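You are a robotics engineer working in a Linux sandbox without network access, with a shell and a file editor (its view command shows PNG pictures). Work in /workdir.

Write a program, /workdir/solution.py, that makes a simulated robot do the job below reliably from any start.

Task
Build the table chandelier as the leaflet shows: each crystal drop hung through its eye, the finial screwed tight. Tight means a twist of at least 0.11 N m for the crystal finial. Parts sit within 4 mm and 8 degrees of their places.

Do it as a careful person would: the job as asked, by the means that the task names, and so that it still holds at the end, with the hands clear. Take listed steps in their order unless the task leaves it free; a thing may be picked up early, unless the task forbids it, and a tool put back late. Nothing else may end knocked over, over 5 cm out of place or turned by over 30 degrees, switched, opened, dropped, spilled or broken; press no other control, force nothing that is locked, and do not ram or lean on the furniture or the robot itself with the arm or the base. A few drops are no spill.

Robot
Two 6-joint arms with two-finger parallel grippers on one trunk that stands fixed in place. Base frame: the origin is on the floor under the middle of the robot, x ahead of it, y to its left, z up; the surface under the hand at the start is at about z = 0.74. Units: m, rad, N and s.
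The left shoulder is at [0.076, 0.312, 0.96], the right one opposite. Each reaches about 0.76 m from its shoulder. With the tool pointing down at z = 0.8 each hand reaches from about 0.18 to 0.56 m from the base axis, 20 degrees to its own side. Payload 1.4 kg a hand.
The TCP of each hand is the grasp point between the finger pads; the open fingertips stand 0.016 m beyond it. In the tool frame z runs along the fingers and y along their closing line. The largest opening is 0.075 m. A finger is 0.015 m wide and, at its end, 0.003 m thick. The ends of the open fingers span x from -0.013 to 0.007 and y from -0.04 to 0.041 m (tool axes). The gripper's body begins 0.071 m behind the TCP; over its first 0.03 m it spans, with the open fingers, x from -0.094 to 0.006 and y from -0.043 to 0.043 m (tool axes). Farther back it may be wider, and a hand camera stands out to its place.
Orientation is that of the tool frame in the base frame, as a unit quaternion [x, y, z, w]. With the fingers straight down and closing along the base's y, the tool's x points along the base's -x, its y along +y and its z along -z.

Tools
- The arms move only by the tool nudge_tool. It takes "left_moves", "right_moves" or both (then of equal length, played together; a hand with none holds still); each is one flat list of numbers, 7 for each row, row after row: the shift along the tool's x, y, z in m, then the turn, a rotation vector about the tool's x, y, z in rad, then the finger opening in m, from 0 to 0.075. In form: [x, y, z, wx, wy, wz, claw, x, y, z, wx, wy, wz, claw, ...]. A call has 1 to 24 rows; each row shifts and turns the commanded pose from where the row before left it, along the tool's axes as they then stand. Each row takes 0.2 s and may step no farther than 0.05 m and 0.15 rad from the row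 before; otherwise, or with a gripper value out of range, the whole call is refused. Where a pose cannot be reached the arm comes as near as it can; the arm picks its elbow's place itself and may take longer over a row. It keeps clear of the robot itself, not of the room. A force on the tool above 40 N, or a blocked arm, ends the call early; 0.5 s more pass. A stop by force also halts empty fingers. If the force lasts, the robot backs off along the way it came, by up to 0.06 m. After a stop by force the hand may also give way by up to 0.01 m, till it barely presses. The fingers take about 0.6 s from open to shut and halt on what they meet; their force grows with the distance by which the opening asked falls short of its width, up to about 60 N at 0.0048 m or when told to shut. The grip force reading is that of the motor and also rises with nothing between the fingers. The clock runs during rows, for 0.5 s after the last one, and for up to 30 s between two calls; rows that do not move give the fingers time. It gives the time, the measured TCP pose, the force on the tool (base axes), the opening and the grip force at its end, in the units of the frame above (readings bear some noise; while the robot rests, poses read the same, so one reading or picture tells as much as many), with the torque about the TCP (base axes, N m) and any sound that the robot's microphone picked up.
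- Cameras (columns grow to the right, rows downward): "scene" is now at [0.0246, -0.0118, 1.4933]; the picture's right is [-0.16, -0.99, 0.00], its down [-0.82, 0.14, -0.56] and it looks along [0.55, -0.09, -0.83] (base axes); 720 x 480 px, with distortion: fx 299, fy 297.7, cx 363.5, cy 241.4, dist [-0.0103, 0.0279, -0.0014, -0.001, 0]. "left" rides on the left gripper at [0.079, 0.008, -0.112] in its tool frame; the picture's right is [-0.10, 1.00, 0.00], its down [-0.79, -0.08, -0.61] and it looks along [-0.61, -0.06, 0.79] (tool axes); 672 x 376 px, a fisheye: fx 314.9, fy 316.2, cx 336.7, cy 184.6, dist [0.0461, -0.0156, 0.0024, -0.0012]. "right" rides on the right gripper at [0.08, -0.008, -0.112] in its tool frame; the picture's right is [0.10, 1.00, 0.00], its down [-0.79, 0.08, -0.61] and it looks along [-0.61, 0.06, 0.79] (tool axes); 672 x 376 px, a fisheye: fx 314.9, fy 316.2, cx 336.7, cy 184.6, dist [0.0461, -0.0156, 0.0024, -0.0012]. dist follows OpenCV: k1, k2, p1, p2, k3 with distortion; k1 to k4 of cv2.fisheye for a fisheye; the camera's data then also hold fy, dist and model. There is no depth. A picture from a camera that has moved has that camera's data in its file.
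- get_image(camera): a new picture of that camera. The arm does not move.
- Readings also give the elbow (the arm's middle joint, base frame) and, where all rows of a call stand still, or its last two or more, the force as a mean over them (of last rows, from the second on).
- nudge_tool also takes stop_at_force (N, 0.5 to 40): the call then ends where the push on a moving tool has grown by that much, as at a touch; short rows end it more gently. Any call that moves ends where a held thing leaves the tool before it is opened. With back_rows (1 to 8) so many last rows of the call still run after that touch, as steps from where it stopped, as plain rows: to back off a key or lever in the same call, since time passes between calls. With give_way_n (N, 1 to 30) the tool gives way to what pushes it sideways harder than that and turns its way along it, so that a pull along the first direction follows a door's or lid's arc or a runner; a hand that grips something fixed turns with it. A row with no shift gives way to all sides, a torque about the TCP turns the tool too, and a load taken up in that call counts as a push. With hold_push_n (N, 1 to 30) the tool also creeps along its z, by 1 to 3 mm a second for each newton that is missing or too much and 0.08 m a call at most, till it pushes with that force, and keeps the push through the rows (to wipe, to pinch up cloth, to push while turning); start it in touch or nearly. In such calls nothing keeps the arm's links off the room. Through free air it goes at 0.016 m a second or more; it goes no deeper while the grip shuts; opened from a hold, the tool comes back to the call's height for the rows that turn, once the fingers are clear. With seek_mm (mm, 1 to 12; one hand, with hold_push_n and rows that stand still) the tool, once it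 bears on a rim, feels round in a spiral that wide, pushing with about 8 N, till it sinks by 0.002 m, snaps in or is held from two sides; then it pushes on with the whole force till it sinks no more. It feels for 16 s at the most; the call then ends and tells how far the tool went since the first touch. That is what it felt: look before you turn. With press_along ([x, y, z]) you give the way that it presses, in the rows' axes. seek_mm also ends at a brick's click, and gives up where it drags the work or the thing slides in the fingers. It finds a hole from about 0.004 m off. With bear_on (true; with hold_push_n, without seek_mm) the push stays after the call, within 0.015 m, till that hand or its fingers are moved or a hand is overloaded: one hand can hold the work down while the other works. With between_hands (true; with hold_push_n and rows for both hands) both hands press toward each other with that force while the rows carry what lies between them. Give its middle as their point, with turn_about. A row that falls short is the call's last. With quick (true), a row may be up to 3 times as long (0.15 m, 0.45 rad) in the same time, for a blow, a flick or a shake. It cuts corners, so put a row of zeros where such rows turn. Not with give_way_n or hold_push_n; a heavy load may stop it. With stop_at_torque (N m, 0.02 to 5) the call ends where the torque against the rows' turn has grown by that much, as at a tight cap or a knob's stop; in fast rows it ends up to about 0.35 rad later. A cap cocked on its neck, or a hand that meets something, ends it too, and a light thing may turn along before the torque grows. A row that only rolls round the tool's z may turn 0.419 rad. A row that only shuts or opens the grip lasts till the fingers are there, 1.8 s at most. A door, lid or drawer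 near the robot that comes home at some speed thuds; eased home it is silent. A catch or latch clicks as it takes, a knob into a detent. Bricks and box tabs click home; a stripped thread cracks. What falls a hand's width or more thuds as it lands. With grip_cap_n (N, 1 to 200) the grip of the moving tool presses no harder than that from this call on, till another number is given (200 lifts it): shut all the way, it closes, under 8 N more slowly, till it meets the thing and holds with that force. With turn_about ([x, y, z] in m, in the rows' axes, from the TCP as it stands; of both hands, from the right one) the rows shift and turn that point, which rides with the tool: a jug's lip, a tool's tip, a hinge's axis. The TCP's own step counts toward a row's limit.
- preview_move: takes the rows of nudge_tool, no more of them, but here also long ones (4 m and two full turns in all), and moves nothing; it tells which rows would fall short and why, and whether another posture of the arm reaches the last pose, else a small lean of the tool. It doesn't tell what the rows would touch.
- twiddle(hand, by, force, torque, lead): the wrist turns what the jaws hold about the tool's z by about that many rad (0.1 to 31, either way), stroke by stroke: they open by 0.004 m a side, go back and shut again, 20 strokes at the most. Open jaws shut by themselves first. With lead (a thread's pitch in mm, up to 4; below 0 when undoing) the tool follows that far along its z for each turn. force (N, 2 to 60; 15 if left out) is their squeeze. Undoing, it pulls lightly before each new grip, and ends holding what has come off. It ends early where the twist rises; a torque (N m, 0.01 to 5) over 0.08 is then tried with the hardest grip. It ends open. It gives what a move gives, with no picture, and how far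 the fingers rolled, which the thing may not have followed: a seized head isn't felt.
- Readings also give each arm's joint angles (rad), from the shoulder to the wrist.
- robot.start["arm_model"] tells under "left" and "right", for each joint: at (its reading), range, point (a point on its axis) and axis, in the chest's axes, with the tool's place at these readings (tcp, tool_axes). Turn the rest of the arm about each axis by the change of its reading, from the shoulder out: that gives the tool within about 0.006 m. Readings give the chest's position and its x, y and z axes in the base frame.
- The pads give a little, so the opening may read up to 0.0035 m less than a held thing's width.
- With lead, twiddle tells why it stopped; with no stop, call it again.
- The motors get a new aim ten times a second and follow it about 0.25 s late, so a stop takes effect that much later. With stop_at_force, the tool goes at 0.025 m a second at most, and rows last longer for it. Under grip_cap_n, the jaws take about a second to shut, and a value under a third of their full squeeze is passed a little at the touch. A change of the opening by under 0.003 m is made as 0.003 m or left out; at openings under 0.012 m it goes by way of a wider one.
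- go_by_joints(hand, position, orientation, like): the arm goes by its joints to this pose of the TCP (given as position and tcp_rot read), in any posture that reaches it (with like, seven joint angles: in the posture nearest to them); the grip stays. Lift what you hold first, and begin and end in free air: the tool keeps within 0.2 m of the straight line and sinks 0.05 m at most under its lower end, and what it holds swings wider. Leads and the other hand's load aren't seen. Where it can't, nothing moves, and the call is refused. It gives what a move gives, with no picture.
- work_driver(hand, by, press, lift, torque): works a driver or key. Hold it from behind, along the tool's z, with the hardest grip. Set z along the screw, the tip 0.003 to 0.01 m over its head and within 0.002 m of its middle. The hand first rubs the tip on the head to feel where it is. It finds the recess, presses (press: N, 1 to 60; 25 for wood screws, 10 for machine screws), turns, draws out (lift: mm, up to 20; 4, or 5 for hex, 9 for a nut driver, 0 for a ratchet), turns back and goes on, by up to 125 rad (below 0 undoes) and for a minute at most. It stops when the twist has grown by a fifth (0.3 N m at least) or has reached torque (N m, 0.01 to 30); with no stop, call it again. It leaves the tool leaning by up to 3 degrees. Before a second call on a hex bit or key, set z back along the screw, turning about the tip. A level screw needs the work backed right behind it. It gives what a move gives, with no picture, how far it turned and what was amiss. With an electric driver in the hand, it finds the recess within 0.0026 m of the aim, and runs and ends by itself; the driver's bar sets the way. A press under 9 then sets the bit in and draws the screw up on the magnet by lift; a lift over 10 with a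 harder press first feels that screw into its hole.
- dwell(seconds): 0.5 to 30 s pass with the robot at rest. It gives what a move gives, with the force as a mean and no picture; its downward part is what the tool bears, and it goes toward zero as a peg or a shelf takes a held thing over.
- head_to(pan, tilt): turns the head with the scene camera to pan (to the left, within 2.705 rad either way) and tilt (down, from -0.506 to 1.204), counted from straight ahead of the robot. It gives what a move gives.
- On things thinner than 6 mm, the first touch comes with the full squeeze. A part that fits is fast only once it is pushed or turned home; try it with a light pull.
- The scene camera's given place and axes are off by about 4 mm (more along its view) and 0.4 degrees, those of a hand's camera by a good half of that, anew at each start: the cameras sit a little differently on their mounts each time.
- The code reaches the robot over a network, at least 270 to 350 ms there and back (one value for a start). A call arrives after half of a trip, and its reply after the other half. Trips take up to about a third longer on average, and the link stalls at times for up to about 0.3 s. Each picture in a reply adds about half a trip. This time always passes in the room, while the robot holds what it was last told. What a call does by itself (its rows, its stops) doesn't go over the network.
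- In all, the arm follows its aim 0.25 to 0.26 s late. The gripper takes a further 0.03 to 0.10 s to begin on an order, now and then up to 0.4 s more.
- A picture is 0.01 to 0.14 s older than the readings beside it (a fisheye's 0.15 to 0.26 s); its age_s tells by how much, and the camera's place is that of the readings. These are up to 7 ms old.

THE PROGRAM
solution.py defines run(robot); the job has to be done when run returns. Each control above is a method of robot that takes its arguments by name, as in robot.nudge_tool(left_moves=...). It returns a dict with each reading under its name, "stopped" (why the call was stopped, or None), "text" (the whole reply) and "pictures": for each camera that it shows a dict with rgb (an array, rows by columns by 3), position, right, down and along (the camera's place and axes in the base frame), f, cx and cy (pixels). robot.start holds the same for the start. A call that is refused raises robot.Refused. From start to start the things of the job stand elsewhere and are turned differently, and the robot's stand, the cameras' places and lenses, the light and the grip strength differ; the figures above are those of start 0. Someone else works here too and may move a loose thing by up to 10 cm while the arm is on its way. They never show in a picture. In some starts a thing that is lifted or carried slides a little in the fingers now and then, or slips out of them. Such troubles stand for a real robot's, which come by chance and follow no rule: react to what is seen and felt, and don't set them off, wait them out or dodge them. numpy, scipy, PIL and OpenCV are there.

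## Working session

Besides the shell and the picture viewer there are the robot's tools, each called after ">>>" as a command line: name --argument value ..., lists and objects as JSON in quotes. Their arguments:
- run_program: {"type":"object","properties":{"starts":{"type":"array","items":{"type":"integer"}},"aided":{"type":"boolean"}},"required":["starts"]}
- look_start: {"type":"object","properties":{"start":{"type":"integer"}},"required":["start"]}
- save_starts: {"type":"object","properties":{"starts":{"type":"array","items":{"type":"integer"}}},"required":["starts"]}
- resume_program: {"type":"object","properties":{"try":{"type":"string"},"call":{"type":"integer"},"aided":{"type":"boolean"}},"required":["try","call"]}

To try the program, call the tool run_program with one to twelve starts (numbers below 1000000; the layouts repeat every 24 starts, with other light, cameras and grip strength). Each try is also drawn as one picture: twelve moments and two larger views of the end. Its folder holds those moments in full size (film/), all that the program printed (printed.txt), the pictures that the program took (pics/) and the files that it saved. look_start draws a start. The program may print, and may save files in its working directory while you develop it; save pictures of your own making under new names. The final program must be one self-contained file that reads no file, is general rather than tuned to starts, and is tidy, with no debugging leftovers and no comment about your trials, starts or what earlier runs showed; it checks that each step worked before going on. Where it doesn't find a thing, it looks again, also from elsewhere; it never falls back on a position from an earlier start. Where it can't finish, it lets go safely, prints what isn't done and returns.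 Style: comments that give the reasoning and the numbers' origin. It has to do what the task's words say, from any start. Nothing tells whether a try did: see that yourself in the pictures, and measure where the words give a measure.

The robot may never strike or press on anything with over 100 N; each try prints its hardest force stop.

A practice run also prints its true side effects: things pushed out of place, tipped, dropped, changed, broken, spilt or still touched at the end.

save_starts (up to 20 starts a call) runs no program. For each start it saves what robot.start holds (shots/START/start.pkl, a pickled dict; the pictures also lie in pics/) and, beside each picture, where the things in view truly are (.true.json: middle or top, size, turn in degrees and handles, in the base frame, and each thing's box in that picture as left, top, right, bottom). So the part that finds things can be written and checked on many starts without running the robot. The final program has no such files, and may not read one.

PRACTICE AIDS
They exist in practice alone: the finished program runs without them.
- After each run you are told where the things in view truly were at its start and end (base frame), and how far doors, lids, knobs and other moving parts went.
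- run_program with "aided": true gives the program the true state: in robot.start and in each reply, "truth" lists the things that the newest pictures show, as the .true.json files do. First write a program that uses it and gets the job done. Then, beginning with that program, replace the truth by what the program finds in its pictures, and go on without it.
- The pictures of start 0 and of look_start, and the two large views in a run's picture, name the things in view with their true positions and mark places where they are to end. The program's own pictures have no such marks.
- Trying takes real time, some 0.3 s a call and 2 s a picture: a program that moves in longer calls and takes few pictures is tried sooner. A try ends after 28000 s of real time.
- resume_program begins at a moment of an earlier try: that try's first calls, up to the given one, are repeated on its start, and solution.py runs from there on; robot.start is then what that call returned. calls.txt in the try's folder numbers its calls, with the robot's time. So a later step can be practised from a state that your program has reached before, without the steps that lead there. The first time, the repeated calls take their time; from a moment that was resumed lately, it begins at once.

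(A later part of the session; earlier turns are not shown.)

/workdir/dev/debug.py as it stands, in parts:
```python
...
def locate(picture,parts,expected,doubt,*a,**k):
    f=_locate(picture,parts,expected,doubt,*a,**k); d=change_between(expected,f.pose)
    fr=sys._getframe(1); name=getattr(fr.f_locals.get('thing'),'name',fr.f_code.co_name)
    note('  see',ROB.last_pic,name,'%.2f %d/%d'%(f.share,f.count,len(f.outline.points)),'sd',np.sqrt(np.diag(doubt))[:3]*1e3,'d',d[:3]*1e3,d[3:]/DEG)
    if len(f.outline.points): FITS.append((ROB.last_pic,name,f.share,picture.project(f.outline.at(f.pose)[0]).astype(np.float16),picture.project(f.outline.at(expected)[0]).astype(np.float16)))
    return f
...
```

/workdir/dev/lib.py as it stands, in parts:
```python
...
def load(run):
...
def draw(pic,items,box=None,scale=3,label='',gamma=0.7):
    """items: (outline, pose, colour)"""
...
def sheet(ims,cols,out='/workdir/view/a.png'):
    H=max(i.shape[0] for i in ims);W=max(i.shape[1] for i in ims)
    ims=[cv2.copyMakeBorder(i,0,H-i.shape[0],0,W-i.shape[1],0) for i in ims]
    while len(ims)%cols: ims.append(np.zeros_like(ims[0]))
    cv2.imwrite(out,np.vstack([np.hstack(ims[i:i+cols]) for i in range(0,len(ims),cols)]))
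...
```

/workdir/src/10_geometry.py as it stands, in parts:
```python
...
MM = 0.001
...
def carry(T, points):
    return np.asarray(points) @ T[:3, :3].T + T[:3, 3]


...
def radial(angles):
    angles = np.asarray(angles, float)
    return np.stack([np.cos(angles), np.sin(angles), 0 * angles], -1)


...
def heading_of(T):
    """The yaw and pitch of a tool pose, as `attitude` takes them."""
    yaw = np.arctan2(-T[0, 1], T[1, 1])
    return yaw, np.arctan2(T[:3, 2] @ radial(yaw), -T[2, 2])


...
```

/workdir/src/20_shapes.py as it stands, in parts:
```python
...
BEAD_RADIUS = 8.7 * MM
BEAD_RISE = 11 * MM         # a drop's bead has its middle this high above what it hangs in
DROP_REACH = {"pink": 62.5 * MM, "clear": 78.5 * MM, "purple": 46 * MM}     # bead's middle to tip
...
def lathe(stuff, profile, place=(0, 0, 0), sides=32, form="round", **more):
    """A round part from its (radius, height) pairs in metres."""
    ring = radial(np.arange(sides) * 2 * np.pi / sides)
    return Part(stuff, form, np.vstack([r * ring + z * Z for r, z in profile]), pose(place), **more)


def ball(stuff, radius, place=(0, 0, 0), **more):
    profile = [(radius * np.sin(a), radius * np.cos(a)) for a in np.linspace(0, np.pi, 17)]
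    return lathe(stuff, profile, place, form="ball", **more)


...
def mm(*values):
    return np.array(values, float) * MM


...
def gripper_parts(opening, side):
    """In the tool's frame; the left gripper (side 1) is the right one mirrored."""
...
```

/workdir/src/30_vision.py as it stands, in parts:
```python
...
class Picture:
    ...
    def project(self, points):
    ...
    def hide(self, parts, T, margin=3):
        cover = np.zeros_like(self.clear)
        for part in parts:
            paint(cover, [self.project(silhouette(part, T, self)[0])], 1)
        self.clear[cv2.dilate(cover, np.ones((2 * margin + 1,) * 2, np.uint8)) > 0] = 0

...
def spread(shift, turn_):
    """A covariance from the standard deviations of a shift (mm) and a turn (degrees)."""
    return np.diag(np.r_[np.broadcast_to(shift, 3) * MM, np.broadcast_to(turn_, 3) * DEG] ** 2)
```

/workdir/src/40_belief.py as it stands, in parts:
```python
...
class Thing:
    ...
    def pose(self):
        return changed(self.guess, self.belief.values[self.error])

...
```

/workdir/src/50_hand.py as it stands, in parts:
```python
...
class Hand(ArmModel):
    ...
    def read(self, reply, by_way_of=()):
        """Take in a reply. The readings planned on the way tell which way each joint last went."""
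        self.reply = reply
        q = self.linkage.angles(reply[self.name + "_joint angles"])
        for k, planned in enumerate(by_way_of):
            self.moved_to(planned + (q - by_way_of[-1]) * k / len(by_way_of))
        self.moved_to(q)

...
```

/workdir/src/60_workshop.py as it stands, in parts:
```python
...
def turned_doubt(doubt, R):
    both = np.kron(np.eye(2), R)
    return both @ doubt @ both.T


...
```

```bash
cd /workdir; cat src/70_job.py; cat dev/debug.py dev/build.sh dev/x5.py
```

```text
# ---------------------------------------------------------------------------
# The job.
# ---------------------------------------------------------------------------

def stem_width(picture, foot):
    """The direction from which a picture shows the square stem, and how wide it looks
    at those heights where nothing yellow stands behind it; None if there are too few."""
    way = picture.eye - foot[:3, 3]
    across = np.arange(-11, 11, 0.1) * MM
    heights = np.linspace(COLLAR_TOP + 10 * MM, STEM_SHOULDER - 4 * MM, 40)
    pixels = picture.project(foot[:3, 3] + heights[:, None, None] * Z + across[:, None] * unit(np.cross(Z, way)))
    lines = sample(picture.measures[YELLOW], pixels)
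    beside = np.maximum(lines[:, :25].max(1), lines[:, -25:].max(1))
    lines = lines[picture.look_up(picture.clear, pixels).all(1) & (beside < 0.45 * np.median(lines[:, 85:135], axis=1))]
    if len(lines) < 4:
        return None
    slope = np.gradient(cv2.GaussianBlur(np.median(lines, axis=0), (0, 0), 5).ravel())
    half = len(across) // 2
    return np.arctan2(way[1], way[0]), across[half + slope[half:].argmin()] - across[slope[:half].argmax()]


class Hold:
    """How a thing is gripped: the point of it that comes between the pads, how far that lies beyond the TCP
    along the fingers, its width, the room left on either side before closing, the squeeze and its weight in N."""

    def __init__(self, height, beyond, width, margin, force, weight):
        self.height, self.beyond, self.width, self.force, self.weight = height, beyond, width, force, weight
        self.opening = width + 2 * margin

    def grip(self, pitch):
        return pose(self.height * Z, attitude(0, pitch)) @ pose(-self.beyond * Z)


STEM_HOLD = Hold(0.145, 3 * MM, STEM_SIDE, 8 * MM, 50, 7.2)
LARGE_STAR_HOLD = Hold(14 * MM, 10 * MM, 2 * HUB_RADIUS, 7 * MM, 35, 0.95)
SMALL_STAR_HOLD = Hold(14 * MM, 10 * MM, 2 * HUB_RADIUS, 7 * MM, 35, 0.5)
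SPACER_HOLD = Hold(30 * MM, 3 * MM, 2 * SPACER_RADIUS, 7 * MM, 15, 0.5)
BEAD_HOLD = Hold(0, 11 * MM, 2 * BEAD_RADIUS, 6 * MM, 12, 0.15)
STAR_PLAY = spread((0.3, 0.3, 0.1), (0.3, 0.3, 2.5))      # how far a touch moves a star on the stem


class Job(Workshop):
    # Distance, yaw and pitch of views unlike enough to tell an arm's errors apart.
    FIRST_VIEWS = [(0.3, 0, 15), (0.24, 60, 15), (0.24, 30, 45), (0.24, -30, 45), (0.24, -60, 15), (0.2, 0, -15)]

    def survey(self):
        for hand in (self.left, self.right):
            hand.anchor()
        picture = self.overview()
        hung = [(drop, pose(rack_place(colour, k))) for colour in RACK_ROWS for k, drop in enumerate(self.drops[colour])]
        filled_rack = self.rack.parts + [part.moved(T) for drop, T in hung for part in drop.parts]
        facing = np.arange(-48, 49, 6) * DEG
        for thing, parts, height, yaws in (
                (self.mat, self.mat.parts, TABLE, facing), (self.rack, filled_rack, TABLE, facing),
                (self.foot, self.foot.parts, TABLE, [0]),
                (self.large_star, self.large_star.parts, MAT_TOP, np.arange(0, 90, 10) * DEG),
                (self.small_star, self.small_star.parts, MAT_TOP, np.arange(0, 90, 15) * DEG)):
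            fit = self.scan(picture, parts, height, yaws)
            thing.put(fit.pose, on_table(7, 3 if thing.symmetry else 0.01))
            if thing is self.large_star:
                picture.hide(parts, fit.pose)
        for drop, T in hung:
            drop.put(self.rack.pose @ T, spread((0.6, 0.6, 0.2), 0.3), self.rack)
        self.spacer.put(standing(carry(self.mat.pose, mm(-35, -70, 10))), on_table(5, 0.01))
        fit = self.scan(picture, self.leaflet.parts, TABLE, np.arange(-28, 29, 4) * DEG, xs=(0.58, 0.9))
        self.leaflet.put(fit.pose, on_table(7, 3))
        nearest = min(carry(thing.pose, thing.parts[0].points)[:, 0].min() for thing in (self.mat, self.rack, self.foot))
        self.table_edge = self.front_edge(picture, self.foot.place[1], max(nearest, self.foot.place[0] - 0.16) - 15 * MM)

    def calibrate(self, hand, target, things):
        for k, view in enumerate(self.FIRST_VIEWS):
            self.go_to_view(hand, target, *view)
            if k < 2:
                self.see_fingers(hand)
            if things[0] not in self.look(hand, *things)[1] and k == 0:
                raise Lost(things[0])

    def measure_stem(self, hand):
        """A square looks the wider the more it is turned, so its width from several sides gives its yaw."""
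        widths = []
        for yaw in (30, 15, 0, -15, -30, -45):
            self.go_to_view(hand, self.foot.place + 0.12 * Z, 0.19, yaw, 45)
            widths.append(stem_width(self.expect(hand, self.foot), self.foot.pose))
        sides, widths = np.transpose([width for width in widths if width])
        yaws = np.arange(0, 90, 0.5) * DEG
        misses = widths - STEM_SIDE * (np.abs(np.cos(sides - yaws[:, None])) + np.abs(np.sin(sides - yaws[:, None])))
        # Blur widens all of them alike, by a little.
        yaw = yaws[np.argmin(np.abs(misses - np.clip(np.median(misses, 1), -0.3 * MM, 0.3 * MM)[:, None]).sum(1))]
        self.foot.guess = pose(self.foot.guess[:3, 3], turn(yaw * Z))
        self.foot.shake(spread(0, (0, 0, 2)))
        self.foot.parts, self.foot.symmetry = foot_parts(), np.pi / 2
        return sides, widths, yaw

    def spot(self, hand, thing, *beside):
        """The picture if the thing shows in it, where it was or a nudge away; else None."""
        picture, seen = self.look(hand, *beside, thing)
        if thing not in seen:
            self.shake(thing, on_table(3, 4 if thing.symmetry else 0))
            if not self.sight(hand, picture, thing):
                return None
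        return picture

    def expect(self, hand, thing, *beside):
        picture = self.spot(hand, thing, *beside)
        if picture is None:
            raise Lost(thing)
        return picture

    def confirm(self, hand, thing, *beside):
        """Make sure that a thing is where it is believed to be, from other sides if need be."""
        for view in ((0.22, 45, 30), (0.22, -45, 30), (0.22, 0, 15)):
            if self.spot(hand, thing, *beside):
                return
            self.go_to_view(hand, thing.place, *view)
        self.expect(hand, thing, *beside)

    # Taking and placing.

    def ease(self, hand, poses, opening, ignore):
        """1 if these tool poses are well within reach and 10 mm clear of everything; 0 or less if they won't do."""
        solved = [hand.solve(T) for T in poses]
        room = min(room for _, room in solved) - 0.06
        if room < 0:
            return room - 1
        return min(1, room / 0.25, self.clearances(hand, [q for q, _ in solved], opening, ignore, False).min() / (10 * MM))

    def best_heading(self, hand, T, grip, rise, opening, ignore, yaws=None):
        """Of the turns about the vertical by `yaws`, the one that serves best for a grip on a thing at T and for
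        the way straight up from there, and how well it does. The arm's own direction is preferred."""
        way = T[:3, 3] - hand.linkage.base
        ahead = np.arctan2(way[1], way[0]) - heading_of(T @ grip)[0]
        best = -np.inf, T
        for yaw in sorted(ahead + np.arange(-90, 91, 10) * DEG if yaws is None else yaws, key=lambda yaw: abs(wrap(yaw - ahead))):
            turned, awkward = T @ standing((0, 0, 0), yaw), 0.15 * abs(wrap(yaw - ahead))
            if 1 - awkward > best[0]:
                poses = [shifted(turned @ grip, share * rise * Z) for share in (0.1, 0.4, 1)]
                best = max(best, (self.ease(hand, poses, opening, ignore) - awkward, turned), key=lambda option: option[0])
        return best

    def take(self, hand, thing, grip, hold, approach, beside=()):
        """`grip` is the tool's pose in the thing's frame, `approach` the way from there to where the hand waits first."""
        hand.set_claw(hold.opening)
        self.travel(hand, shifted(thing.pose @ grip, approach))
        self.expect(hand, thing, *beside)
        hand.settle(shifted(thing.pose @ grip, approach), 2.5 * MM)
        hand.slide(thing.pose @ grip)
        self.look(hand, thing)
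        hand.settle(thing.pose @ grip, 1 * MM)
        hand.set_claw(0, hold.force)
        if not -4 * MM < hand.opening - hold.width < 2.5 * MM:
            raise Trouble(f"the fingers missed the {thing.name}")
        # The fingers centre it between them; along them it stays where it was.
        off = (inverse(hand.tool) @ thing.pose @ grip)[:3, 3]
        hand.load = Load([thing, *self.riders(thing)], self.whole(thing), pose(off * [1, 0, 1]) @ inverse(grip), hold)
        hand.drive.bear(hold.weight)

    def see_load(self, hand, picture):
        """Measure how the load sits in the fingers. Their pads fix its place between them and two of its turns."""
        load, R = hand.load, hand.tool[:3, :3]
        others = [(other.parts, other.pose) for other in self.placed((self.mat, self.leaflet))]
        fit = locate(picture, load.parts, hand.held, turned_doubt(spread((1, 0.5, 1), (1, 2, 1)), R), others)
        if fit.share >= GOOD_SHARE:
            load.grip = inverse(hand.tool) @ fit.pose
        return fit.share >= GOOD_SHARE

    def let_go(self, hand, away):
        hand.drive.bear(0)
        hand.rest()
        hand.set_claw(hand.load.hold.opening)
        hand.load = None
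        hand.slide(shifted(hand.tool, away))

    def fit_on(self, hand, base, seat, tip, depths, beside):
        """Bring the load over its seat, given in the base's frame, and lower it. `tip` is the point of it that
        has to find the way in, and `depths` are the heights over the seat at which it is lined up and checked."""
        def goal(height):
            return shifted(base.pose @ seat @ inverse(hand.load.grip), height * Z)

        def line_up(height, within):
            self.see_load(hand, self.expect(hand, base, *beside))
            hand.settle(goal(height), within, carry(hand.load.grip, tip), upright=0.3)

        thing, (entrance, *further) = hand.load.thing, depths
        self.travel(hand, goal(entrance + 25 * MM), 0.15)
        line_up(entrance + 9 * MM, 1.5 * MM)
        line_up(entrance + 5 * MM, 0.8 * MM)
        for height in further:
            hand.slide(goal(height), 0.04, learn=False)
            # The arm gives way by 5 mm for each newton, so this shows a part that has met a rim.
            if norm(hand.miss(goal(height), carry(hand.load.grip, tip))[:3]) > 6 * MM:
                raise Trouble(f"the {thing.name} does not go down")
        hand.slide(goal(-2 * MM), 0.04, learn=False)
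        self.let_go(hand, 45 * MM * Z)
        if base.base is not None:
            self.shake(base, STAR_PLAY)
        thing.put(base.pose @ seat, spread((0.6, 0.6, 0.4), (0.7, 0.7, 3 if thing.symmetry else 0.01)), base)
        self.confirm(hand, thing, base, *beside)
        if norm(thing.place - carry(base.pose, seat[:3, 3])) > 3.5 * MM:
            raise Trouble(f"the {thing.name} is not in its place")

    def plan(self, hand, thing, hold, pitches, lift, base, seats, rise, headings=None):
        """The grip and the seat (in the base's frame) that serve best; the pitch is the same at both ends."""
        best = -np.inf, None, None
        for rank, pitch in enumerate(pitches):
            if best[0] > 0.9 - 0.03 * rank:
                break
            grip = hold.grip(pitch * DEG)
            if headings is None:
                pairs = [(self.best_heading(hand, thing.pose, grip, lift, hold.opening, [thing]),
                          self.best_heading(hand, base.pose @ seat, grip, rise, hold.opening, [thing])) for seat in seats]
            else:
                pairs = [(self.best_heading(hand, thing.pose, grip, lift, hold.opening, [thing], heading + np.arange(4) * np.pi / 2),
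                          self.best_heading(hand, base.pose @ seat, grip, rise, hold.opening, [thing], heading + np.arange(4) * np.pi / 2))
                         for seat in seats for heading in headings]
            for (here, start), (there, end) in pairs:
                turned = inverse(thing.pose) @ start
                best = max(best, (min(here, there) - 0.03 * rank, turned @ grip, inverse(base.pose) @ end @ inverse(turned)),
                           key=lambda option: option[0])
        if best[0] < 0:
            raise Trouble(f"the {hand.name} hand cannot take the {thing.name} to its place")
        return best[1:]

    def stack(self, thing, hold, height, guides, headings=None):
        """Put a star or the spacer over the stem, so that its underside rests at this height."""
        hand, rise = self.right, STEM_TOP - height
        grip, seat = self.plan(hand, thing, hold, (20, 30, 35, 40, 45, 50), 45 * MM, self.foot, [pose(height * Z)],
                               rise + 25 * MM, headings)
        self.take(hand, thing, grip, hold, 45 * MM * Z, [other for other in (self.large_star, self.small_star)
                                                         if other is not thing and other.base is None])
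        hand.slide(shifted(hand.tool, 35 * MM * Z))
        self.see_load(hand, self.look(hand)[0])
        self.fit_on(hand, self.foot, seat, (0, 0, 0), [rise, THREAD_START - height, STEM_SHOULDER - 8 * MM - height, 0], guides)

    def hang(self, colour, star):
        hand, reach = self.left, DROP_REACH[colour]
        drop = next(drop for drop in self.drops[colour] if drop.base is self.rack)
        seats = [pose(eye + (EYE_TOP + BEAD_RISE) * Z) for eye in EYES[colour]]
        seats = [seat for seat in seats if all(norm(carry(star.pose, seat[:3, 3]) - other.place) > 10 * MM for other in self.drops[colour])]
        depth = reach - BEAD_RISE
        grip, seat = self.plan(hand, drop, BEAD_HOLD, (20, 30, 10, 40, 50, 60), depth + 15 * MM, star, seats, depth + 25 * MM)
        self.take(hand, drop, grip, BEAD_HOLD, 35 * MM * Z, [self.rack])
        drop.base = None
        hand.slide(shifted(hand.tool, (depth + 15 * MM) * Z))
        self.see_load(hand, self.look(hand)[0])
        self.fit_on(hand, star, seat, -reach * Z, [depth, depth - 15 * MM, 0], [self.foot])

    def places_for_foot(self):
        """Free places on the table, those best in both arms' reach first."""
        places = grid((0.15, 0.25), 10 * MM) + [self.table_edge + 0.22, 0, TABLE]
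        free = np.ones(len(places), bool)
        for thing, room in ((self.mat, 0.072), (self.rack, 0.115)):
            free &= thing.parts[0].distance(carry(inverse(thing.pose), places)) > room
        places = places[free]
        strain = [norm((places - hand.linkage.base)[:, :2]) / reach for hand, reach in ((self.right, 0.42), (self.left, 0.48))]
        return places[np.argsort(np.max(strain, axis=0))]

    def move_foot(self, hand, place):
        """Carry the foot by its stem, just above the table. It is turned so that the stem will hide no eye from the left arm."""
        lift, start, way = 8 * MM * Z, self.foot.pose, place - self.left.linkage.base
        options = []
        for first, last, pitch in product(range(4), range(4), range(30, 71, 5)):
            grip = standing((0, 0, 0), first * np.pi / 2) @ STEM_HOLD.grip(pitch * DEG)
            goal = standing(place, np.arctan2(way[1], way[0]) + 18 * DEG + last * np.pi / 2)
            back = -0.05 * (start @ grip)[:3, 2]
            room = min(hand.solve(T)[1] for T in (shifted(start @ grip, lift), shifted(start @ grip, back), goal @ grip))
            swing = abs(wrap(yaw_of(goal) - yaw_of(start)))
            options.append((min(room, 0.4) - 0.004 * abs(pitch - 45) - 0.1 * swing, grip, back, goal))
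        _, grip, back, goal = max(options, key=lambda option: option[0])
        self.take(hand, self.foot, grip, STEM_HOLD, back)
        hand.slide(shifted(start @ grip, lift), 0.01)
        hand.settle(shifted(start @ grip, lift), 2 * MM)
        hand.slide(shifted(goal @ grip, lift))
        hand.settle(shifted(goal @ grip, lift), 2 * MM)
        hand.slide(shifted(goal @ grip, -2 * MM * Z), 0.01, learn=False)
        hand.drive.bear(0)
        hand.rest()
        T = hand.held
        self.relocate(self.foot, standing(np.r_[T[:2, 3], TABLE], yaw_of(T)), on_table(3, 1.5))
        self.let_go(hand, -0.05 * hand.tool[:3, 2])
        self.confirm(hand, self.foot)

# ======================= dev only =======================
import sys,pickle,time,traceback,os
np.set_printoptions(linewidth=250,suppress=True,precision=1)
class Counting:
    def __init__(s,robot,n=0): s.r=robot; s.n=n; s.start=robot.start; s.Refused=robot.Refused; s.t=robot.start.get('t',0); s.truth=robot.start.get('truth'); s.pics=0; s.replies=[]
    def __getattr__(s,name):
        f=getattr(s.r,name)
        def g(**k):
            r=f(**k); s.n+=1; s.t=r.get('t',s.t)
            if r.get('truth'): s.truth=r['truth']
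            if name=='get_image': s.pics+=1; s.last_pic='%03d_%s'%(s.n,k['camera'])
            else: s.replies.append((s.n,name,k,{a:b for a,b in r.items() if a not in('text','pictures','truth')}))
            extra=[l for l in r.get('text','').split('\n') if l and not l.startswith(('t:','left_','right_','chest','head','truth')) and 'joints allow' not in l]
            if r.get('stopped') or (extra and name!='get_image'): note('  !',name,r.get('stopped'),' | '.join(extra)[:400])
            return r
        return g
ROB=None; JOB=None; CMDS=[]; FITS=[]
def note(*a): print('%4d %6.1f'%(ROB.n,ROB.t),*a,flush=True)
def wrap_(cls,name,after=None,before=None):
    f=getattr(cls,name)
    def g(s,*a,**k):
        b=before(s,*a,**k) if before else None
        r=f(s,*a,**k)
        if after: after(s,r,b,*a,**k)
        return r
    setattr(cls,name,g)
def _follow(s,r,b,path,*a,**k):
    T=s.stand@s.linkage.forward(path[-1])[0]; d=change_between(T,s.tool)
    CMDS.append((ROB.n,s.name,path,s.true_q,s.q.copy(),s.linkage.solve(s.command)[0],s.drive.values.copy(),getattr(s,'_used',0),s.load.thing.name if s.load else None,s.reply[s.name+'_wrist_force'],s.reply[s.name+'_torque']))
    note('  mv',s.name[0],len(path),'at',(T[:3,3]*1e3).round(),(np.array(heading_of(T))/DEG).round(),'err',d[:3]*1e3,d[3:]/DEG,'dq',((s.true_q-path[-1])*1e3).round(),'b',(s.drive.values[:6]*1e3).round(),'f',(s.drive.values[6:12]*1e3).round(),'w %.2f'%s.drive.values[12])
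wrap_(Hand,'follow',_follow)
wrap_(Hand,'set_claw',lambda s,r,b,*a,**k:note('  claw',s.name[0],a,'->',s.opening,s.reply[s.name+'_gripper_force']))
wrap_(Job,'plan',lambda s,r,b,hand,thing,*a,**k:note('plan',thing.name,(np.array(heading_of(thing.pose@r[0]))/DEG).round()))
wrap_(Hand,'slide',lambda s,r,b,*a,**k:(ROB.get_image(camera=s.name) if k.get('learn') is False and SNAPS else None))
SNAPS=False
def tr(*names):
    for n in names: note('   truth',[(t['name'][:6],(np.array(t['centre'])*1e3).round().astype(int).tolist(),t['yaw'],t['tilt']) for t in truth_of(n)])
_locate=locate
def locate(picture,parts,expected,doubt,*a,**k):
    f=_locate(picture,parts,expected,doubt,*a,**k); d=change_between(expected,f.pose)
    fr=sys._getframe(1); name=getattr(fr.f_locals.get('thing'),'name',fr.f_code.co_name)
    note('  see',ROB.last_pic,name,'%.2f %d/%d'%(f.share,f.count,len(f.outline.points)),'sd',np.sqrt(np.diag(doubt))[:3]*1e3,'d',d[:3]*1e3,d[3:]/DEG)
    if len(f.outline.points): FITS.append((ROB.last_pic,name,f.share,picture.project(f.outline.at(f.pose)[0]).astype(np.float16),picture.project(f.outline.at(expected)[0]).astype(np.float16)))
    return f
def truth_of(name): return [t for t in (ROB.truth or []) if name in t['name']]
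def checkpoint(job,tag):
    for o in (job,job.left,job.right): o.robot=None
    pickle.dump((job,ROB.n),open('ck_%s.pkl'%tag,'wb'))
    for o in (job,job.left,job.right): o.robot=ROB
    note('== checkpoint',tag)
class _U(pickle.Unpickler):
    def find_class(s,m,n): return globals()[n] if n in globals() and isinstance(globals()[n],type) and not m.startswith(('numpy','scipy')) else super().find_class(m,n)
def restore(path):
    global JOB
    job,n=_U(open(path,'rb')).load(); ROB.n=n
    for o in (job,job.left,job.right): o.robot=ROB
    JOB=job; return job
def run(robot):
    global ROB
    import types
    m=sys.modules.setdefault(Job.__module__,types.ModuleType(Job.__module__))
    for k,v in list(globals().items()):
        if isinstance(v,type): setattr(m,k,v)
    sys.stdout=open('out.txt','w'); ROB=Counting(robot); t0=time.time(); end='ok'
    try: experiment(ROB)
    except Exception as e: traceback.print_exc(file=sys.stdout); end=repr(e)
    finally:
        pickle.dump(dict(cmds=CMDS,fits=FITS,replies=ROB.replies),open('dbg.pkl','wb')); sys.stdout.flush(); sys.stdout=sys.__stdout__
        print('END',end,'calls',ROB.n,'pics',ROB.pics,'t',ROB.t,'cpu %.0f'%time.process_time())
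#!/bin/bash
# build.sh [experiment.py] : dev build with logging; no argument: the clean program
cd /workdir
if [ -z "$1" ]; then cat src/*.py > solution.py; else cat src/*.py dev/debug.py dev/$1 > solution.py; fi
python -m pyflakes solution.py 2>/dev/null | head; python -m py_compile solution.py
def closeups(j):
    pic=j.overview(); peg=carry(j.mat.pose,mm(-100,-70,10))
    for t in (j.large_star,j.small_star,j.spacer): pic.hide(t.parts,t.pose,4)
    sh=grid(0.16,2*MM); sh=sh[peg[0]+sh[:,0]>j.table_edge+0.025]
    return search(pic,finial_parts()[:1],[pose(peg+8*MM*Z)],sh,2*MM)[0][1]
def experiment(robot):
    j=Job(robot); j.survey(); note('edge',j.table_edge,[(t.name,(t.place*1e3).round()) for t in j.placed() if 'drop' not in t.name])
    F=closeups(j); j.finial.put(F,on_table(8,0.01))
    j.calibrate(j.right,(j.large_star.place+j.small_star.place)/2,[j.large_star,j.small_star,j.mat,j.spacer,j.foot])
    out=[]
    for v in ((0.22,0,0),(0.17,0,-15),(0.17,60,15),(0.17,-60,15),(0.17,0,45),(0.17,45,45)):
        j.go_to_view(j.right,F[:3,3],*v); d=robot.get_image(camera='right')['pictures']['right']
        pic=Picture(d,j.right.camera); pic.hide(gripper_parts(j.right.opening,-1),j.right.tool)
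        for t in (j.large_star,j.small_star,j.mat): j.sight(j.right,pic,t)
        out.append((d,j.right.camera,j.right.tool))
    pickle.dump((F,j.mat.pose,j.spacer.pose,out),open('finial.pkl','wb')); tr('finial')
    s,w,y=j.measure_stem(j.right); note('stem',s/DEG,w*1e3,y/DEG); tr('foot')
    checkpoint(j,'a')
    j.move_foot(j.right,j.places_for_foot()[0]); note(j.foot.place*1e3,yaw_of(j.foot.pose)/DEG); tr('foot')
    checkpoint(j,'b')
    j.stack(j.large_star,LARGE_STAR_HOLD,COLLAR_TOP,[],np.arange(3)*30*DEG); tr('foot','large')
    j.park(j.right)
    j.calibrate(j.left,j.rack.place+0.06*Z,[j.rack,j.foot,j.large_star])
    for v in ((0.24,30,30),(0.22,-30,30),(0.2,0,15)):
        j.go_to_view(j.left,j.large_star.place,*v); j.expect(j.left,j.large_star,j.foot)
    checkpoint(j,'c')
    for c in ('pink','clear'):
        for k in range(4): j.hang(c,j.large_star); tr('large'); checkpoint(j,c+str(k))
        tr(c)
    j.park(j.left)
    j.stack(j.spacer,SPACER_HOLD,COLLAR_TOP+HUB_HEIGHT,[j.large_star]); tr('spacer'); checkpoint(j,'d')
    j.stack(j.small_star,SMALL_STAR_HOLD,COLLAR_TOP+HUB_HEIGHT+SPACER_HEIGHT,[j.large_star],np.arange(3)*30*DEG); tr('small'); 
    j.park(j.right); checkpoint(j,'e')
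    for k in range(4): j.hang('purple',j.small_star); tr('small'); checkpoint(j,'purple'+str(k))
    j.park(j.left); checkpoint(j,'f'); tr('purple')
```

```bash
cd /workdir; ls runs | tr '\n' ' '; ls view; cat dev/lib.py dev/sub.py dev/lg.sh dev/v.py dev/x6.py dev/p2.py dev/f3.py; ls shots | tr '\n' ' '
```

```text
002_start1 004_start2 005_start19 005_start2 006_start0 006_start1 006_start10 006_start11 006_start2 006_start3 006_start4 006_start5 006_start6 006_start7 006_start8 006_start9 007_start12 007_start13 007_start14 007_start15 007_start16 007_start17 007_start18 007_start19 007_start20 007_start21 007_start22 007_start23 008_start14 008_start6 008_start9 009_start17 009_start8 010_start8 011_start3 011_start8 012_start8 013_start4 013_start8 014_start19 014_start4 014_start8 015_start0 015_start19 015_start20 015_start4 015_start6 015_start8 016_start4 017_start4 018_start4 a.png
b.png
m0.png
m1.png
import glob,pickle,sys,time,json,os
if os.path.exists('/workdir/view/a.png'): os.remove('/workdir/view/a.png')
for f in sorted(glob.glob('/workdir/src/[0-8]*.py')): exec(compile(open(f).read(),f,'exec'))
np.set_printoptions(linewidth=200,suppress=True,precision=2)
def load(run):
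    L=pickle.load(open(f'/workdir/runs/{run}/log.pkl','rb')); out=[]; last=None; truth=None; hist=[]
    for name,k,r in L:
        if 'left_position' in r: last=r; hist.append(r)
        if name=='get_image':
            c=k['camera']
            if c=='scene' and truth is None: truth=r.get('truth')
            out.append(dict(cam=c,p=r['pictures'][c],r=last,truth=r.get('truth'),hist=hist)); hist=[]
    return L[0][2],out,truth
def draw(pic,items,box=None,scale=3,label='',gamma=0.7):
    """items: (outline, pose, colour)"""
    im=(255*(pic.rgb/255)**gamma).astype(np.uint8)[...,::-1]
    pts=[pic.project(o.at(T)[0]) if hasattr(o,'at') else pic.project(carry(T,o)) for o,T,c in items]
    H,W=im.shape[:2]
    if box is None:
        a=np.vstack(pts); a=a[(a[:,0]>0)&(a[:,0]<W)&(a[:,1]>0)&(a[:,1]<H)]
        box=(0,0,W,H) if not len(a) else (max(0,int(a[:,0].min())-15),max(0,int(a[:,1].min())-15),min(W,int(a[:,0].max())+15),min(H,int(a[:,1].max())+15))
    x0,y0,x1,y1=box
    if scale>20: scale=scale/max(x1-x0,y1-y0)
    im=cv2.resize(np.ascontiguousarray(im[y0:y1,x0:x1]),None,fx=scale,fy=scale,interpolation=cv2.INTER_CUBIC)
    for p,(o,T,c) in zip(pts,items):
        ok=pic.look_up(pic.clear,p)
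        for (u,v),k in zip((p-[x0,y0]+0.5)*scale-0.5,ok):
            cv2.circle(im,(int(u*8),int(v*8)),8,c if k else (128,128,128),-1,cv2.LINE_AA,3)
    if pic.fisheye: im=im[::-1,::-1].copy()
    cv2.putText(im,label,(4,16),0,0.5,(0,255,255),1)
    return im
def sheet(ims,cols,out='/workdir/view/a.png'):
    H=max(i.shape[0] for i in ims);W=max(i.shape[1] for i in ims)
    ims=[cv2.copyMakeBorder(i,0,H-i.shape[0],0,W-i.shape[1],0) for i in ims]
    while len(ims)%cols: ims.append(np.zeros_like(ims[0]))
    cv2.imwrite(out,np.vstack([np.hstack(ims[i:i+cols]) for i in range(0,len(ims),cols)]))
COL=[(200,0,0),(0,140,255),(0,160,0),(0,0,220),(180,0,180),(0,180,180),(90,90,90),(0,0,0)]
class Plot:
    def __init__(s,xr,yr,title='',size=(320,260),gx=10,gy=10):
        s.im=np.full((size[1],size[0],3),255,np.uint8); s.xr,s.yr,s.size=xr,yr,size
        for x in np.arange(np.ceil(xr[0]/gx)*gx,xr[1],gx): cv2.line(s.im,s.p(x,yr[0]),s.p(x,yr[1]),(120,)*3 if abs(x)<1e-9 else (225,)*3)
        for y in np.arange(np.ceil(yr[0]/gy)*gy,yr[1],gy): cv2.line(s.im,s.p(xr[0],y),s.p(xr[1],y),(120,)*3 if abs(y)<1e-9 else (225,)*3)
        cv2.rectangle(s.im,(0,0),(size[0]-1,size[1]-1),(0,0,0)); cv2.putText(s.im,title,(4,14),0,0.45,(0,0,0),1)
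    def p(s,x,y): return (int(np.clip((x-s.xr[0])/(s.xr[1]-s.xr[0]),0.005,0.995)*s.size[0]),int(np.clip((s.yr[1]-y)/(s.yr[1]-s.yr[0]),0.005,0.995)*s.size[1]))
    def dot(s,x,y,c=0,r=2): cv2.circle(s.im,s.p(x,y),r,COL[c%8],-1,cv2.LINE_AA)
    def line(s,xs,ys,c=0):
        for k in range(len(xs)-1): cv2.line(s.im,s.p(xs[k],ys[k]),s.p(xs[k+1],ys[k+1]),COL[c%8],1,cv2.LINE_AA)
def sub(p,*pairs):
    s=open(p).read()
    for a,b in zip(pairs[::2],pairs[1::2]):
        assert s.count(a)==1,(p,a,s.count(a)); s=s.replace(a,b)
    open(p,'w').write(s)
def between(p,a,b,new):
    s=open(p).read(); i=s.index(a); j=s.index(b,i) if b else len(s); open(p,'w').write(s[:i]+new+s[j:])
#!/bin/bash
# lg.sh run from to : compact log
awk -v a=$2 -v b=$3 '($1+0>=a && $1+0<=b) || ($1+0==0 && last>=a && last<=b) {print} {if($1+0>0) last=$1+0}' /workdir/runs/$1/out.txt | grep -v "joints allow" | sed -E "s/ +/ /g; s/\[ /[/g; s/\. / /g; s/\.\]/]/g; s/ \]/]/g; s/-0 /0 /g" | if [ -z "$4" ]; then sed -E "s/ dq .* w / w /"; else cat; fi | cut -c1-${W:-200}
# v.py run n1 n2 ... [s=scale] [c=cols] [b=x0,y0,x1,y1 (upright)] [o=0 no overlay]
import sys,glob,pickle,cv2,numpy as np
import os
if os.path.exists('/workdir/view/a.png'): os.remove('/workdir/view/a.png')
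run=sys.argv[1]; opt=dict(a.split('=') for a in sys.argv[2:] if '=' in a); ns=[int(a) for a in sys.argv[2:] if '=' not in a]
S=float(opt.get('s',1.5)); F=pickle.load(open(f'/workdir/runs/{run}/dbg.pkl','rb'))['fits']; ims=[]
files=[f for f in sorted(glob.glob(f'/workdir/runs/{run}/pics/*.png'),key=lambda f:int(f.split('/')[-1].split('_')[0])) if not f.split('/')[-1].startswith('000')]
calls=[int(l.split()[0]) for l in open(f'/workdir/runs/{run}/calls.txt') if 'get_image' in l]
idx=dict(zip(calls[::-1],files[::-1]))
for n in ns:
    f=[idx[n]] if n in idx else []
    if not f: print('no',n); continue
    f=f[-1]; im=cv2.imread(f); im=(255*(im/255)**float(opt.get('g',0.75))).astype(np.uint8); H,W=im.shape[:2]; hand='scene' not in f
    if hand: im=im[::-1,::-1].copy()
    b=[int(x) for x in opt['b'].split(',')] if 'b' in opt else [0,0,W,H]
    im=cv2.resize(im[b[1]:b[3],b[0]:b[2]],None,fx=S,fy=S,interpolation=cv2.INTER_CUBIC)
    if opt.get('o','1')!='0':
        for name,thing,share,p,e in F:
            if int(name.split('_')[0])==n:
                p=p.astype(float); p=np.array([W-1,H-1])-p if hand else p
                for u,v in (p-b[:2]+0.5)*S-0.5: cv2.circle(im,(int(u*8),int(v*8)),6,(0,255,0) if share>0.6 else (0,0,255),-1,cv2.LINE_AA,3)
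    cv2.putText(im,str(n),(4,16),0,0.6,(0,255,255),2); ims.append(im)
cols=int(opt.get('c',2)); H=max(i.shape[0] for i in ims);W=max(i.shape[1] for i in ims)
ims=[cv2.copyMakeBorder(i,0,H-i.shape[0],0,W-i.shape[1],0) for i in ims]
while len(ims)%cols: ims.append(np.zeros_like(ims[0]))
cv2.imwrite('/workdir/view/a.png',np.vstack([np.hstack(ims[i:i+cols]) for i in range(0,len(ims),cols)]))
def selfmap(j,robot):
    h=j.right
    def prev(T):
        d=change_between(np.eye(4),inverse(h.command)@T)
        r=robot.r.preview_move(right_moves=[*d.tolist(),0.075]); return r['text']
    j.travel(h,pose((0.36,-0.40,0.93),attitude(-15*DEG,20*DEG)))
    for az,yaw,pitch,z in ((-25,0,45,0.81),(-25,0,30,0.81),(-25,0,0,0.78),(-25,45,45,0.81),(-25,0,45,0.9),(-25,0,60,0.85),(30,0,45,0.81),(30,0,15,0.8),(30,-45,45,0.85),(45,0,45,0.9),(45,0,15,0.9),(60,0,15,0.9)):
        out=[]
        for r in (0.34,0.32,0.30,0.28,0.26,0.24,0.22,0.20,0.18,0.15):
            T=pose(h.linkage.base*[1,1,0]+r*radial(az*DEG)+z*Z,attitude((az+yaw)*DEG,pitch*DEG))
            t=prev(T); q,room=h.linkage.solve(T)
            if 'body' in t or 'short' in t:
                _,pts,_=h.linkage.forward(q); hull=carry(T,h.hull(0.075)[0])
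                out=(r,'room %.2f'%room,'hull %.3f'%norm((hull-h.linkage.base)[:,:2]).min(),'joints',(norm((pts[3:5]-h.linkage.base)[:,:2])*1e3).round(),(pts[3:5,2]*1e3).round(),q.round(2).tolist(),t[:150].replace('\n',' ')); break
        print('MAP',az,yaw,pitch,z,*out)
    j.park(h)
def experiment(robot):
    j=restore('/workdir/runs/015_start4/ck_c.pkl')
    hand=j.left; star=j.large_star; pics=[]
    for colour,pitch,force in (('pink',20,45),('pink',40,45),('clear',30,45)):
        BEAD_HOLD.force=force; reach=DROP_REACH[colour]; depth=reach-BEAD_RISE
        drop=next(d for d in j.drops[colour] if d.base is j.rack)
        seats=[pose(eye+(EYE_TOP+BEAD_RISE)*Z) for eye in EYES[colour]]
        seats=[s for s in seats if all(norm(carry(star.pose,s[:3,3])-o.place)>10*MM for o in j.drops[colour])]
        grip,seat=j.plan(hand,drop,BEAD_HOLD,(pitch,),depth+15*MM,star,seats,depth+25*MM)
        j.take(hand,drop,grip,BEAD_HOLD,35*MM*Z,[j.rack]); drop.base=None
        hand.slide(shifted(hand.tool,(depth+15*MM)*Z),0.025)
        pics.append((colour,robot.get_image(camera='left')['pictures']['left'],hand.camera,hand.tool,hand.held))
        goal=lambda h,o=0*Z: shifted(star.pose@seat@inverse(hand.load.grip),h*Z+o)
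        tip=carry(hand.load.grip,-reach*Z)
        j.travel(hand,goal(depth+25*MM),0.15); j.expect(hand,star,j.foot)
        fw=radial(heading_of(hand.tool)[0]); lf=np.cross(Z,fw)
        def rel():
            s=truth_of('large')[0]; e=np.array(s['centre'])+turn((s['yaw']-wrap(s['yaw']-yaw_of(star.pose)/DEG,90)*0)*0*Z)@(0*Z)
            a=yaw_of(star.pose)+wrap(s['yaw']*DEG-yaw_of(star.pose),np.pi/2); e=np.array(s['centre'])+turn(a*Z)@seat[:3,3]*[1,1,0]
            d=max(truth_of(colour),key=lambda t:t['centre'][2]); o=np.array(d['centre'])-e
            return 'true %.1f %.1f tilt %d startilt %d'%(o@fw*1e3,o@lf*1e3,d['tilt'],s['tilt'])
        for a,b in ((0,0),(-3,0),(-5,0),(-7,0),(-2,2),(-2,-2),(-2,3.5),(-2,-3.5),(1.5,0),(3,0)):
            o=(a*fw+b*lf)*MM
            hand.settle(goal(depth+9*MM,o),1.5*MM,tip,upright=0.3); j.shake(star,STAR_PLAY); j.expect(hand,star,j.foot)
            hand.settle(goal(depth+5*MM,o),0.8*MM,tip,upright=0.3); m=-hand.miss(goal(depth),tip)[:3]*1e3
            pics.append((colour,robot.get_image(camera='left')['pictures']['left'],hand.camera,hand.tool,hand.held)); r0=rel()
            hand.slide(goal(depth-11*MM,o),0.01,learn=False); m2=-hand.miss(goal(depth-11*MM),tip)[:3]*1e3
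            robot.get_image(camera='left')
            note('TRY',colour,pitch,a,b,'start %.1f %.1f h %.1f'%(m@fw,m@lf,m[2]),r0,'| end %.1f %.1f lag %.1f'%(m2@fw,m2@lf,m2[2]),rel())
            hand.slide(goal(depth+9*MM,o),0.04,learn=False)
        pickle.dump(pics,open('drops.pkl','wb'))
        j.see_load=lambda *a:None
        j.fit_on(hand,star,seat@pose(turn(-yaw_of(star.pose@seat)*Z)@(-1.5*MM*fw)),-reach*Z,[depth,depth-15*MM,0],[j.foot])
exec(open('/workdir/dev/lib.py').read())
note=lambda *a:None
class R: pass
def job(k):
    st,V,truth=load(('006_start%d' if k<12 else '007_start%d')%k); r=R(); r.start=st
    j=Job(r); pic=Picture([v for v in V if v['cam']=='scene'][0]['p'])
    j.overview=lambda:pic; j.left.anchor=j.right.anchor=lambda:None
    for h in (j.left,j.right): h.q=h.linkage.solve(pose((0.22,0.53*h.side,1.0),attitude(45*DEG*h.side,0)))[0]
    j.survey(); return j
if __name__=='__main__':
  for k in range(24):
    j=job(k); P=j.places_for_foot(); place=P[0]; out=[]
    way=place-j.left.linkage.base; a0=np.arctan2(way[1],way[0])
    for yaw in (15,22,30,60,68,75):
        j.foot.parts=foot_parts(); j.foot.put(standing(place,a0+yaw*DEG),on_table(1,1))
        j.large_star.put(j.foot.pose@pose(COLLAR_TOP*Z),on_table(1,1),j.foot); vs=[]
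        for c in ('pink','clear'):
            star=j.large_star
            for d,e in zip(j.drops[c],EYES[c]): d.put(star.pose@pose(e+(EYE_TOP+BEAD_RISE)*Z),on_table(1,1),star)
            far=sorted(j.drops[c],key=lambda d:-norm(d.place-j.left.linkage.base))[:2]
            vs+=[max((j.best_heading(j.left,d.pose,BEAD_HOLD.grip(p*DEG),DROP_REACH[c]+14*MM,BEAD_HOLD.opening,[d])[0],p) for p in (20,30,40,50,60)) for d in far]
        out.append('%.2f@%d'%min(vs))
    print(k,(place[:2]*1e3).round(),'r %.3f l %.3f'%tuple(norm((place-h.linkage.base)[:2]) for h in (j.right,j.left)),'edge %.2f'%j.table_edge,' '.join(out),flush=True)
exec(open('/workdir/dev/lib.py').read())
from scipy.optimize import minimize
def parts(R=14.,r=8.,end=24.):
    return [ball("glass",R*MM),lathe("steel",[(r*MM,-end*MM),(r*MM,-np.sqrt(R*R-r*r)*MM)])]
def lie(p,yaw,slope): return pose(p,turn(yaw*Z)@turn((-np.pi/2+slope)*Y))
ims=[]
for s in (8,19,0,4,6,20):
    F,mat,sp,out=pickle.load(open(f'runs/015_start{s}/finial.pkl','rb'))
    pics=[]
    for d,cam,tool in out:
        p=Picture(d,cam); p.hide(gripper_parts(0.075,-1),tool); pics.append(p)
    P=parts(); sh=np.vstack([grid(0.035,1.5*MM)+z*Z for z in np.arange(-10,22,2)*MM])
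    sc=sum(Outline(p,P[:1],F).scores(p,F,sh,1.5,60) for p in pics)/6
    c=F[:3,3]+sh[sc.argmax()]
    cands=[lie(c,y*DEG,sl*DEG) for y in range(0,360,10) for sl in (-10,0,10,20)]+[pose(c)]
    sh2=grid(1.5*MM,1.5*MM)
    sc2=[max(sum(Outline(p,P,T).scores(p,T,sh2,1.5) for p in pics)/6) for T in cands]
    T=cands[np.argmax(sc2)]
    def cost(x):
        Tx=changed(T,np.r_[x[:3]*MM,T[:3,:3]@[x[3]*DEG*2,x[4]*DEG*2,0]]); Px=parts(14+x[5]/2,8+x[6]/2,24+x[7]); t=0
        for p in pics:
            o=Outline(p,Px,Tx,spacing=2); off,st,_,iv=o.edges(p,Tx,2.5); t+=np.sum(iv*np.clip(st/0.15,0,1)/(1+(off/0.8)**2))/len(off)
        return -t/6
    r=minimize(cost,np.zeros(8),method='Powell',options=dict(xtol=0.05,ftol=1e-3,maxfev=700)); x=r.x
    Tx=changed(T,np.r_[x[:3]*MM,T[:3,:3]@[x[3]*DEG*2,x[4]*DEG*2,0]]); Px=parts(14+x[5]/2,8+x[6]/2,24+x[7])
    print(s,'ball %.2f second %.2f'%(sc.max(),sc[norm(sh-sh[sc.argmax()])>8*MM].max()),'all %.2f'%max(sc2),Tx[:3,3]*1e3,'mat z %.1f'%(mat[2,3]*1e3),'tilt %.1f'%(tilt_of(Tx)/DEG),'R %.1f r %.1f end %.1f'%(14+x[5]/2,8+x[6]/2,24+x[7]),'%.2f'%r.fun,[round(Fit(p,Px,Tx,spread(1,3)).share,2) for p in pics],flush=True)
    for p in pics:
        u,v=p.project(Tx[:3,3]).astype(int); u=np.clip(u,50,622); v=np.clip(v,50,326)
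        ims.append(draw(p,[(Outline(p,Px,Tx,spacing=4),Tx,(0,255,0))],(u-50,v-50,u+50,v+50),2.2,str(s)))
sheet(ims,6)
0 1 10 11 12 13 14 15 16 17 18 19 2 20 21 22 23 3 4 5 6 7 8 9 
```

View /workdir/start0/pics/000_scene.png

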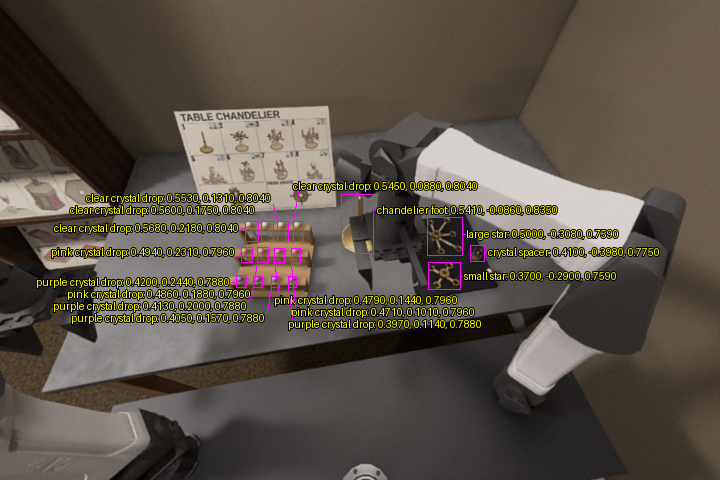

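```bash
cd /workdir; cat > dev/g1.py <<'E'
exec(open('/workdir/dev/lib.py').read())
P=pickle.load(open('runs/018_start4/drops.pkl','rb'))
def parts(colour,tb,tc,tg):
    reach=DROP_REACH[colour]
    return [ball({"clear": "white"}.get(colour, colour), BEAD_RADIUS,trust=tb),
            lathe("gold", [(8.8 * MM, -BEAD_RISE), (8.8 * MM, 2.5 * MM - BEAD_RISE)], trust=tc),
            lathe("gold", mm((4.5,-11),(4.5,-18)), trust=tc),
            lathe("glass", [(5 * MM, -18*MM), (5 * MM, 12 * MM - reach), (0, -reach)],trust=tg)]
ims=[]
for name,t in (('bead',(1,0,0)),('gold',(0,1,0)),('bead+gold',(0.5,1,0)),('all',(0.5,1,0.5))):
  for g in range(3):
    out=[]
    for k,(colour,d,cam,tool,held) in enumerate(P[11*g:11*g+11]):
        p=Picture(d,cam); p.hide(gripper_parts(0.016,1),tool)
        R=tool[:3,:3]; Q=parts(colour,*t)
        f=locate(p,Q,held,turned_doubt(spread((1,0.5,1),(1,2,1)),R))
        tip=-DROP_REACH[colour]*Z; fw=radial(heading_of(tool)[0]); lf=np.cross(Z,fw)
        e=carry(f.pose,tip)-carry(held,tip); b=f.pose[:3,3]-held[:3,3]
        out.append([f.share,f.count,e@fw*1e3,e@lf*1e3,e[2]*1e3,b@fw*1e3,b[2]*1e3])
        if name=='all' and k in(0,1,5,10):
            u,v=p.project(carry(held,tip*0.4)).astype(int)
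            ims.append(draw(p,[(f.outline,f.pose,(0,255,0))],(u-60,max(v-100,0),u+60,v+100),2.2,colour))
    out=np.array(out); print(name,g,'mean',out.mean(0),'sd',out.std(0))
sheet(ims,6)
E
python dev/g1.py
```

```text
bead 0 mean [ 0.82 16.09 -0.31 -0.14 -0.13 -0.3  -0.13] sd [0.09 1.62 0.12 0.19 0.14 0.11 0.14]
bead 1 mean [ 0.82 15.91 -0.13  0.08 -0.33 -0.13 -0.33] sd [0.09 1.62 0.14 0.1  0.24 0.13 0.24]
bead 2 mean nan sd nan
gold 0 mean [ 0.54  8.   -0.28  0.25 -0.02 -0.   -0.02] sd [0.11 1.41 0.47 0.21 0.14 0.1  0.14]
gold 1 mean [ 0.71 14.64  0.24  0.23  0.04  0.04  0.04] sd [0.07 1.61 0.26 0.33 0.21 0.1  0.21]
gold 2 mean nan sd nan
bead+gold 0 mean [ 0.69 23.82  0.43  0.24 -0.14 -0.13 -0.14] sd [0.06 2.41 0.45 0.18 0.08 0.1  0.08]
bead+gold 1 mean [ 0.76 29.73  0.27  0.22 -0.15  0.07 -0.15] sd [0.09 3.14 0.34 0.34 0.12 0.06 0.12]
bead+gold 2 mean nan sd nan
all 0 mean [ 0.74 51.18  0.59  0.18 -0.15 -0.13 -0.15] sd [0.05 3.93 0.32 0.2  0.09 0.06 0.09]
all 1 mean [ 0.77 67.    0.14  0.31 -0.12  0.08 -0.12] sd [0.04 3.72 0.39 0.18 0.2  0.04 0.2 ]
all 2 mean nan sd nan/workdir/dev/g1.py:23: RuntimeWarning: Mean of empty slice.
  out=np.array(out); print(name,g,'mean',out.mean(0),'sd',out.std(0))
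numpy/_core/_methods.py:144: RuntimeWarning: invalid value encountered in scalar divide
  ret = ret.dtype.type(ret / rcount)
numpy/_core/_methods.py:222: RuntimeWarning: Degrees of freedom <= 0 for slice
  ret = _var(a, axis=axis, dtype=dtype, out=out, ddof=ddof,
numpy/_core/_methods.py:180: RuntimeWarning: invalid value encountered in divide
  arrmean = um.true_divide(arrmean, div, out=arrmean,
numpy/_core/_methods.py:214: RuntimeWarning: invalid value encountered in scalar divide
  ret = ret.dtype.type(ret / rcount)
```

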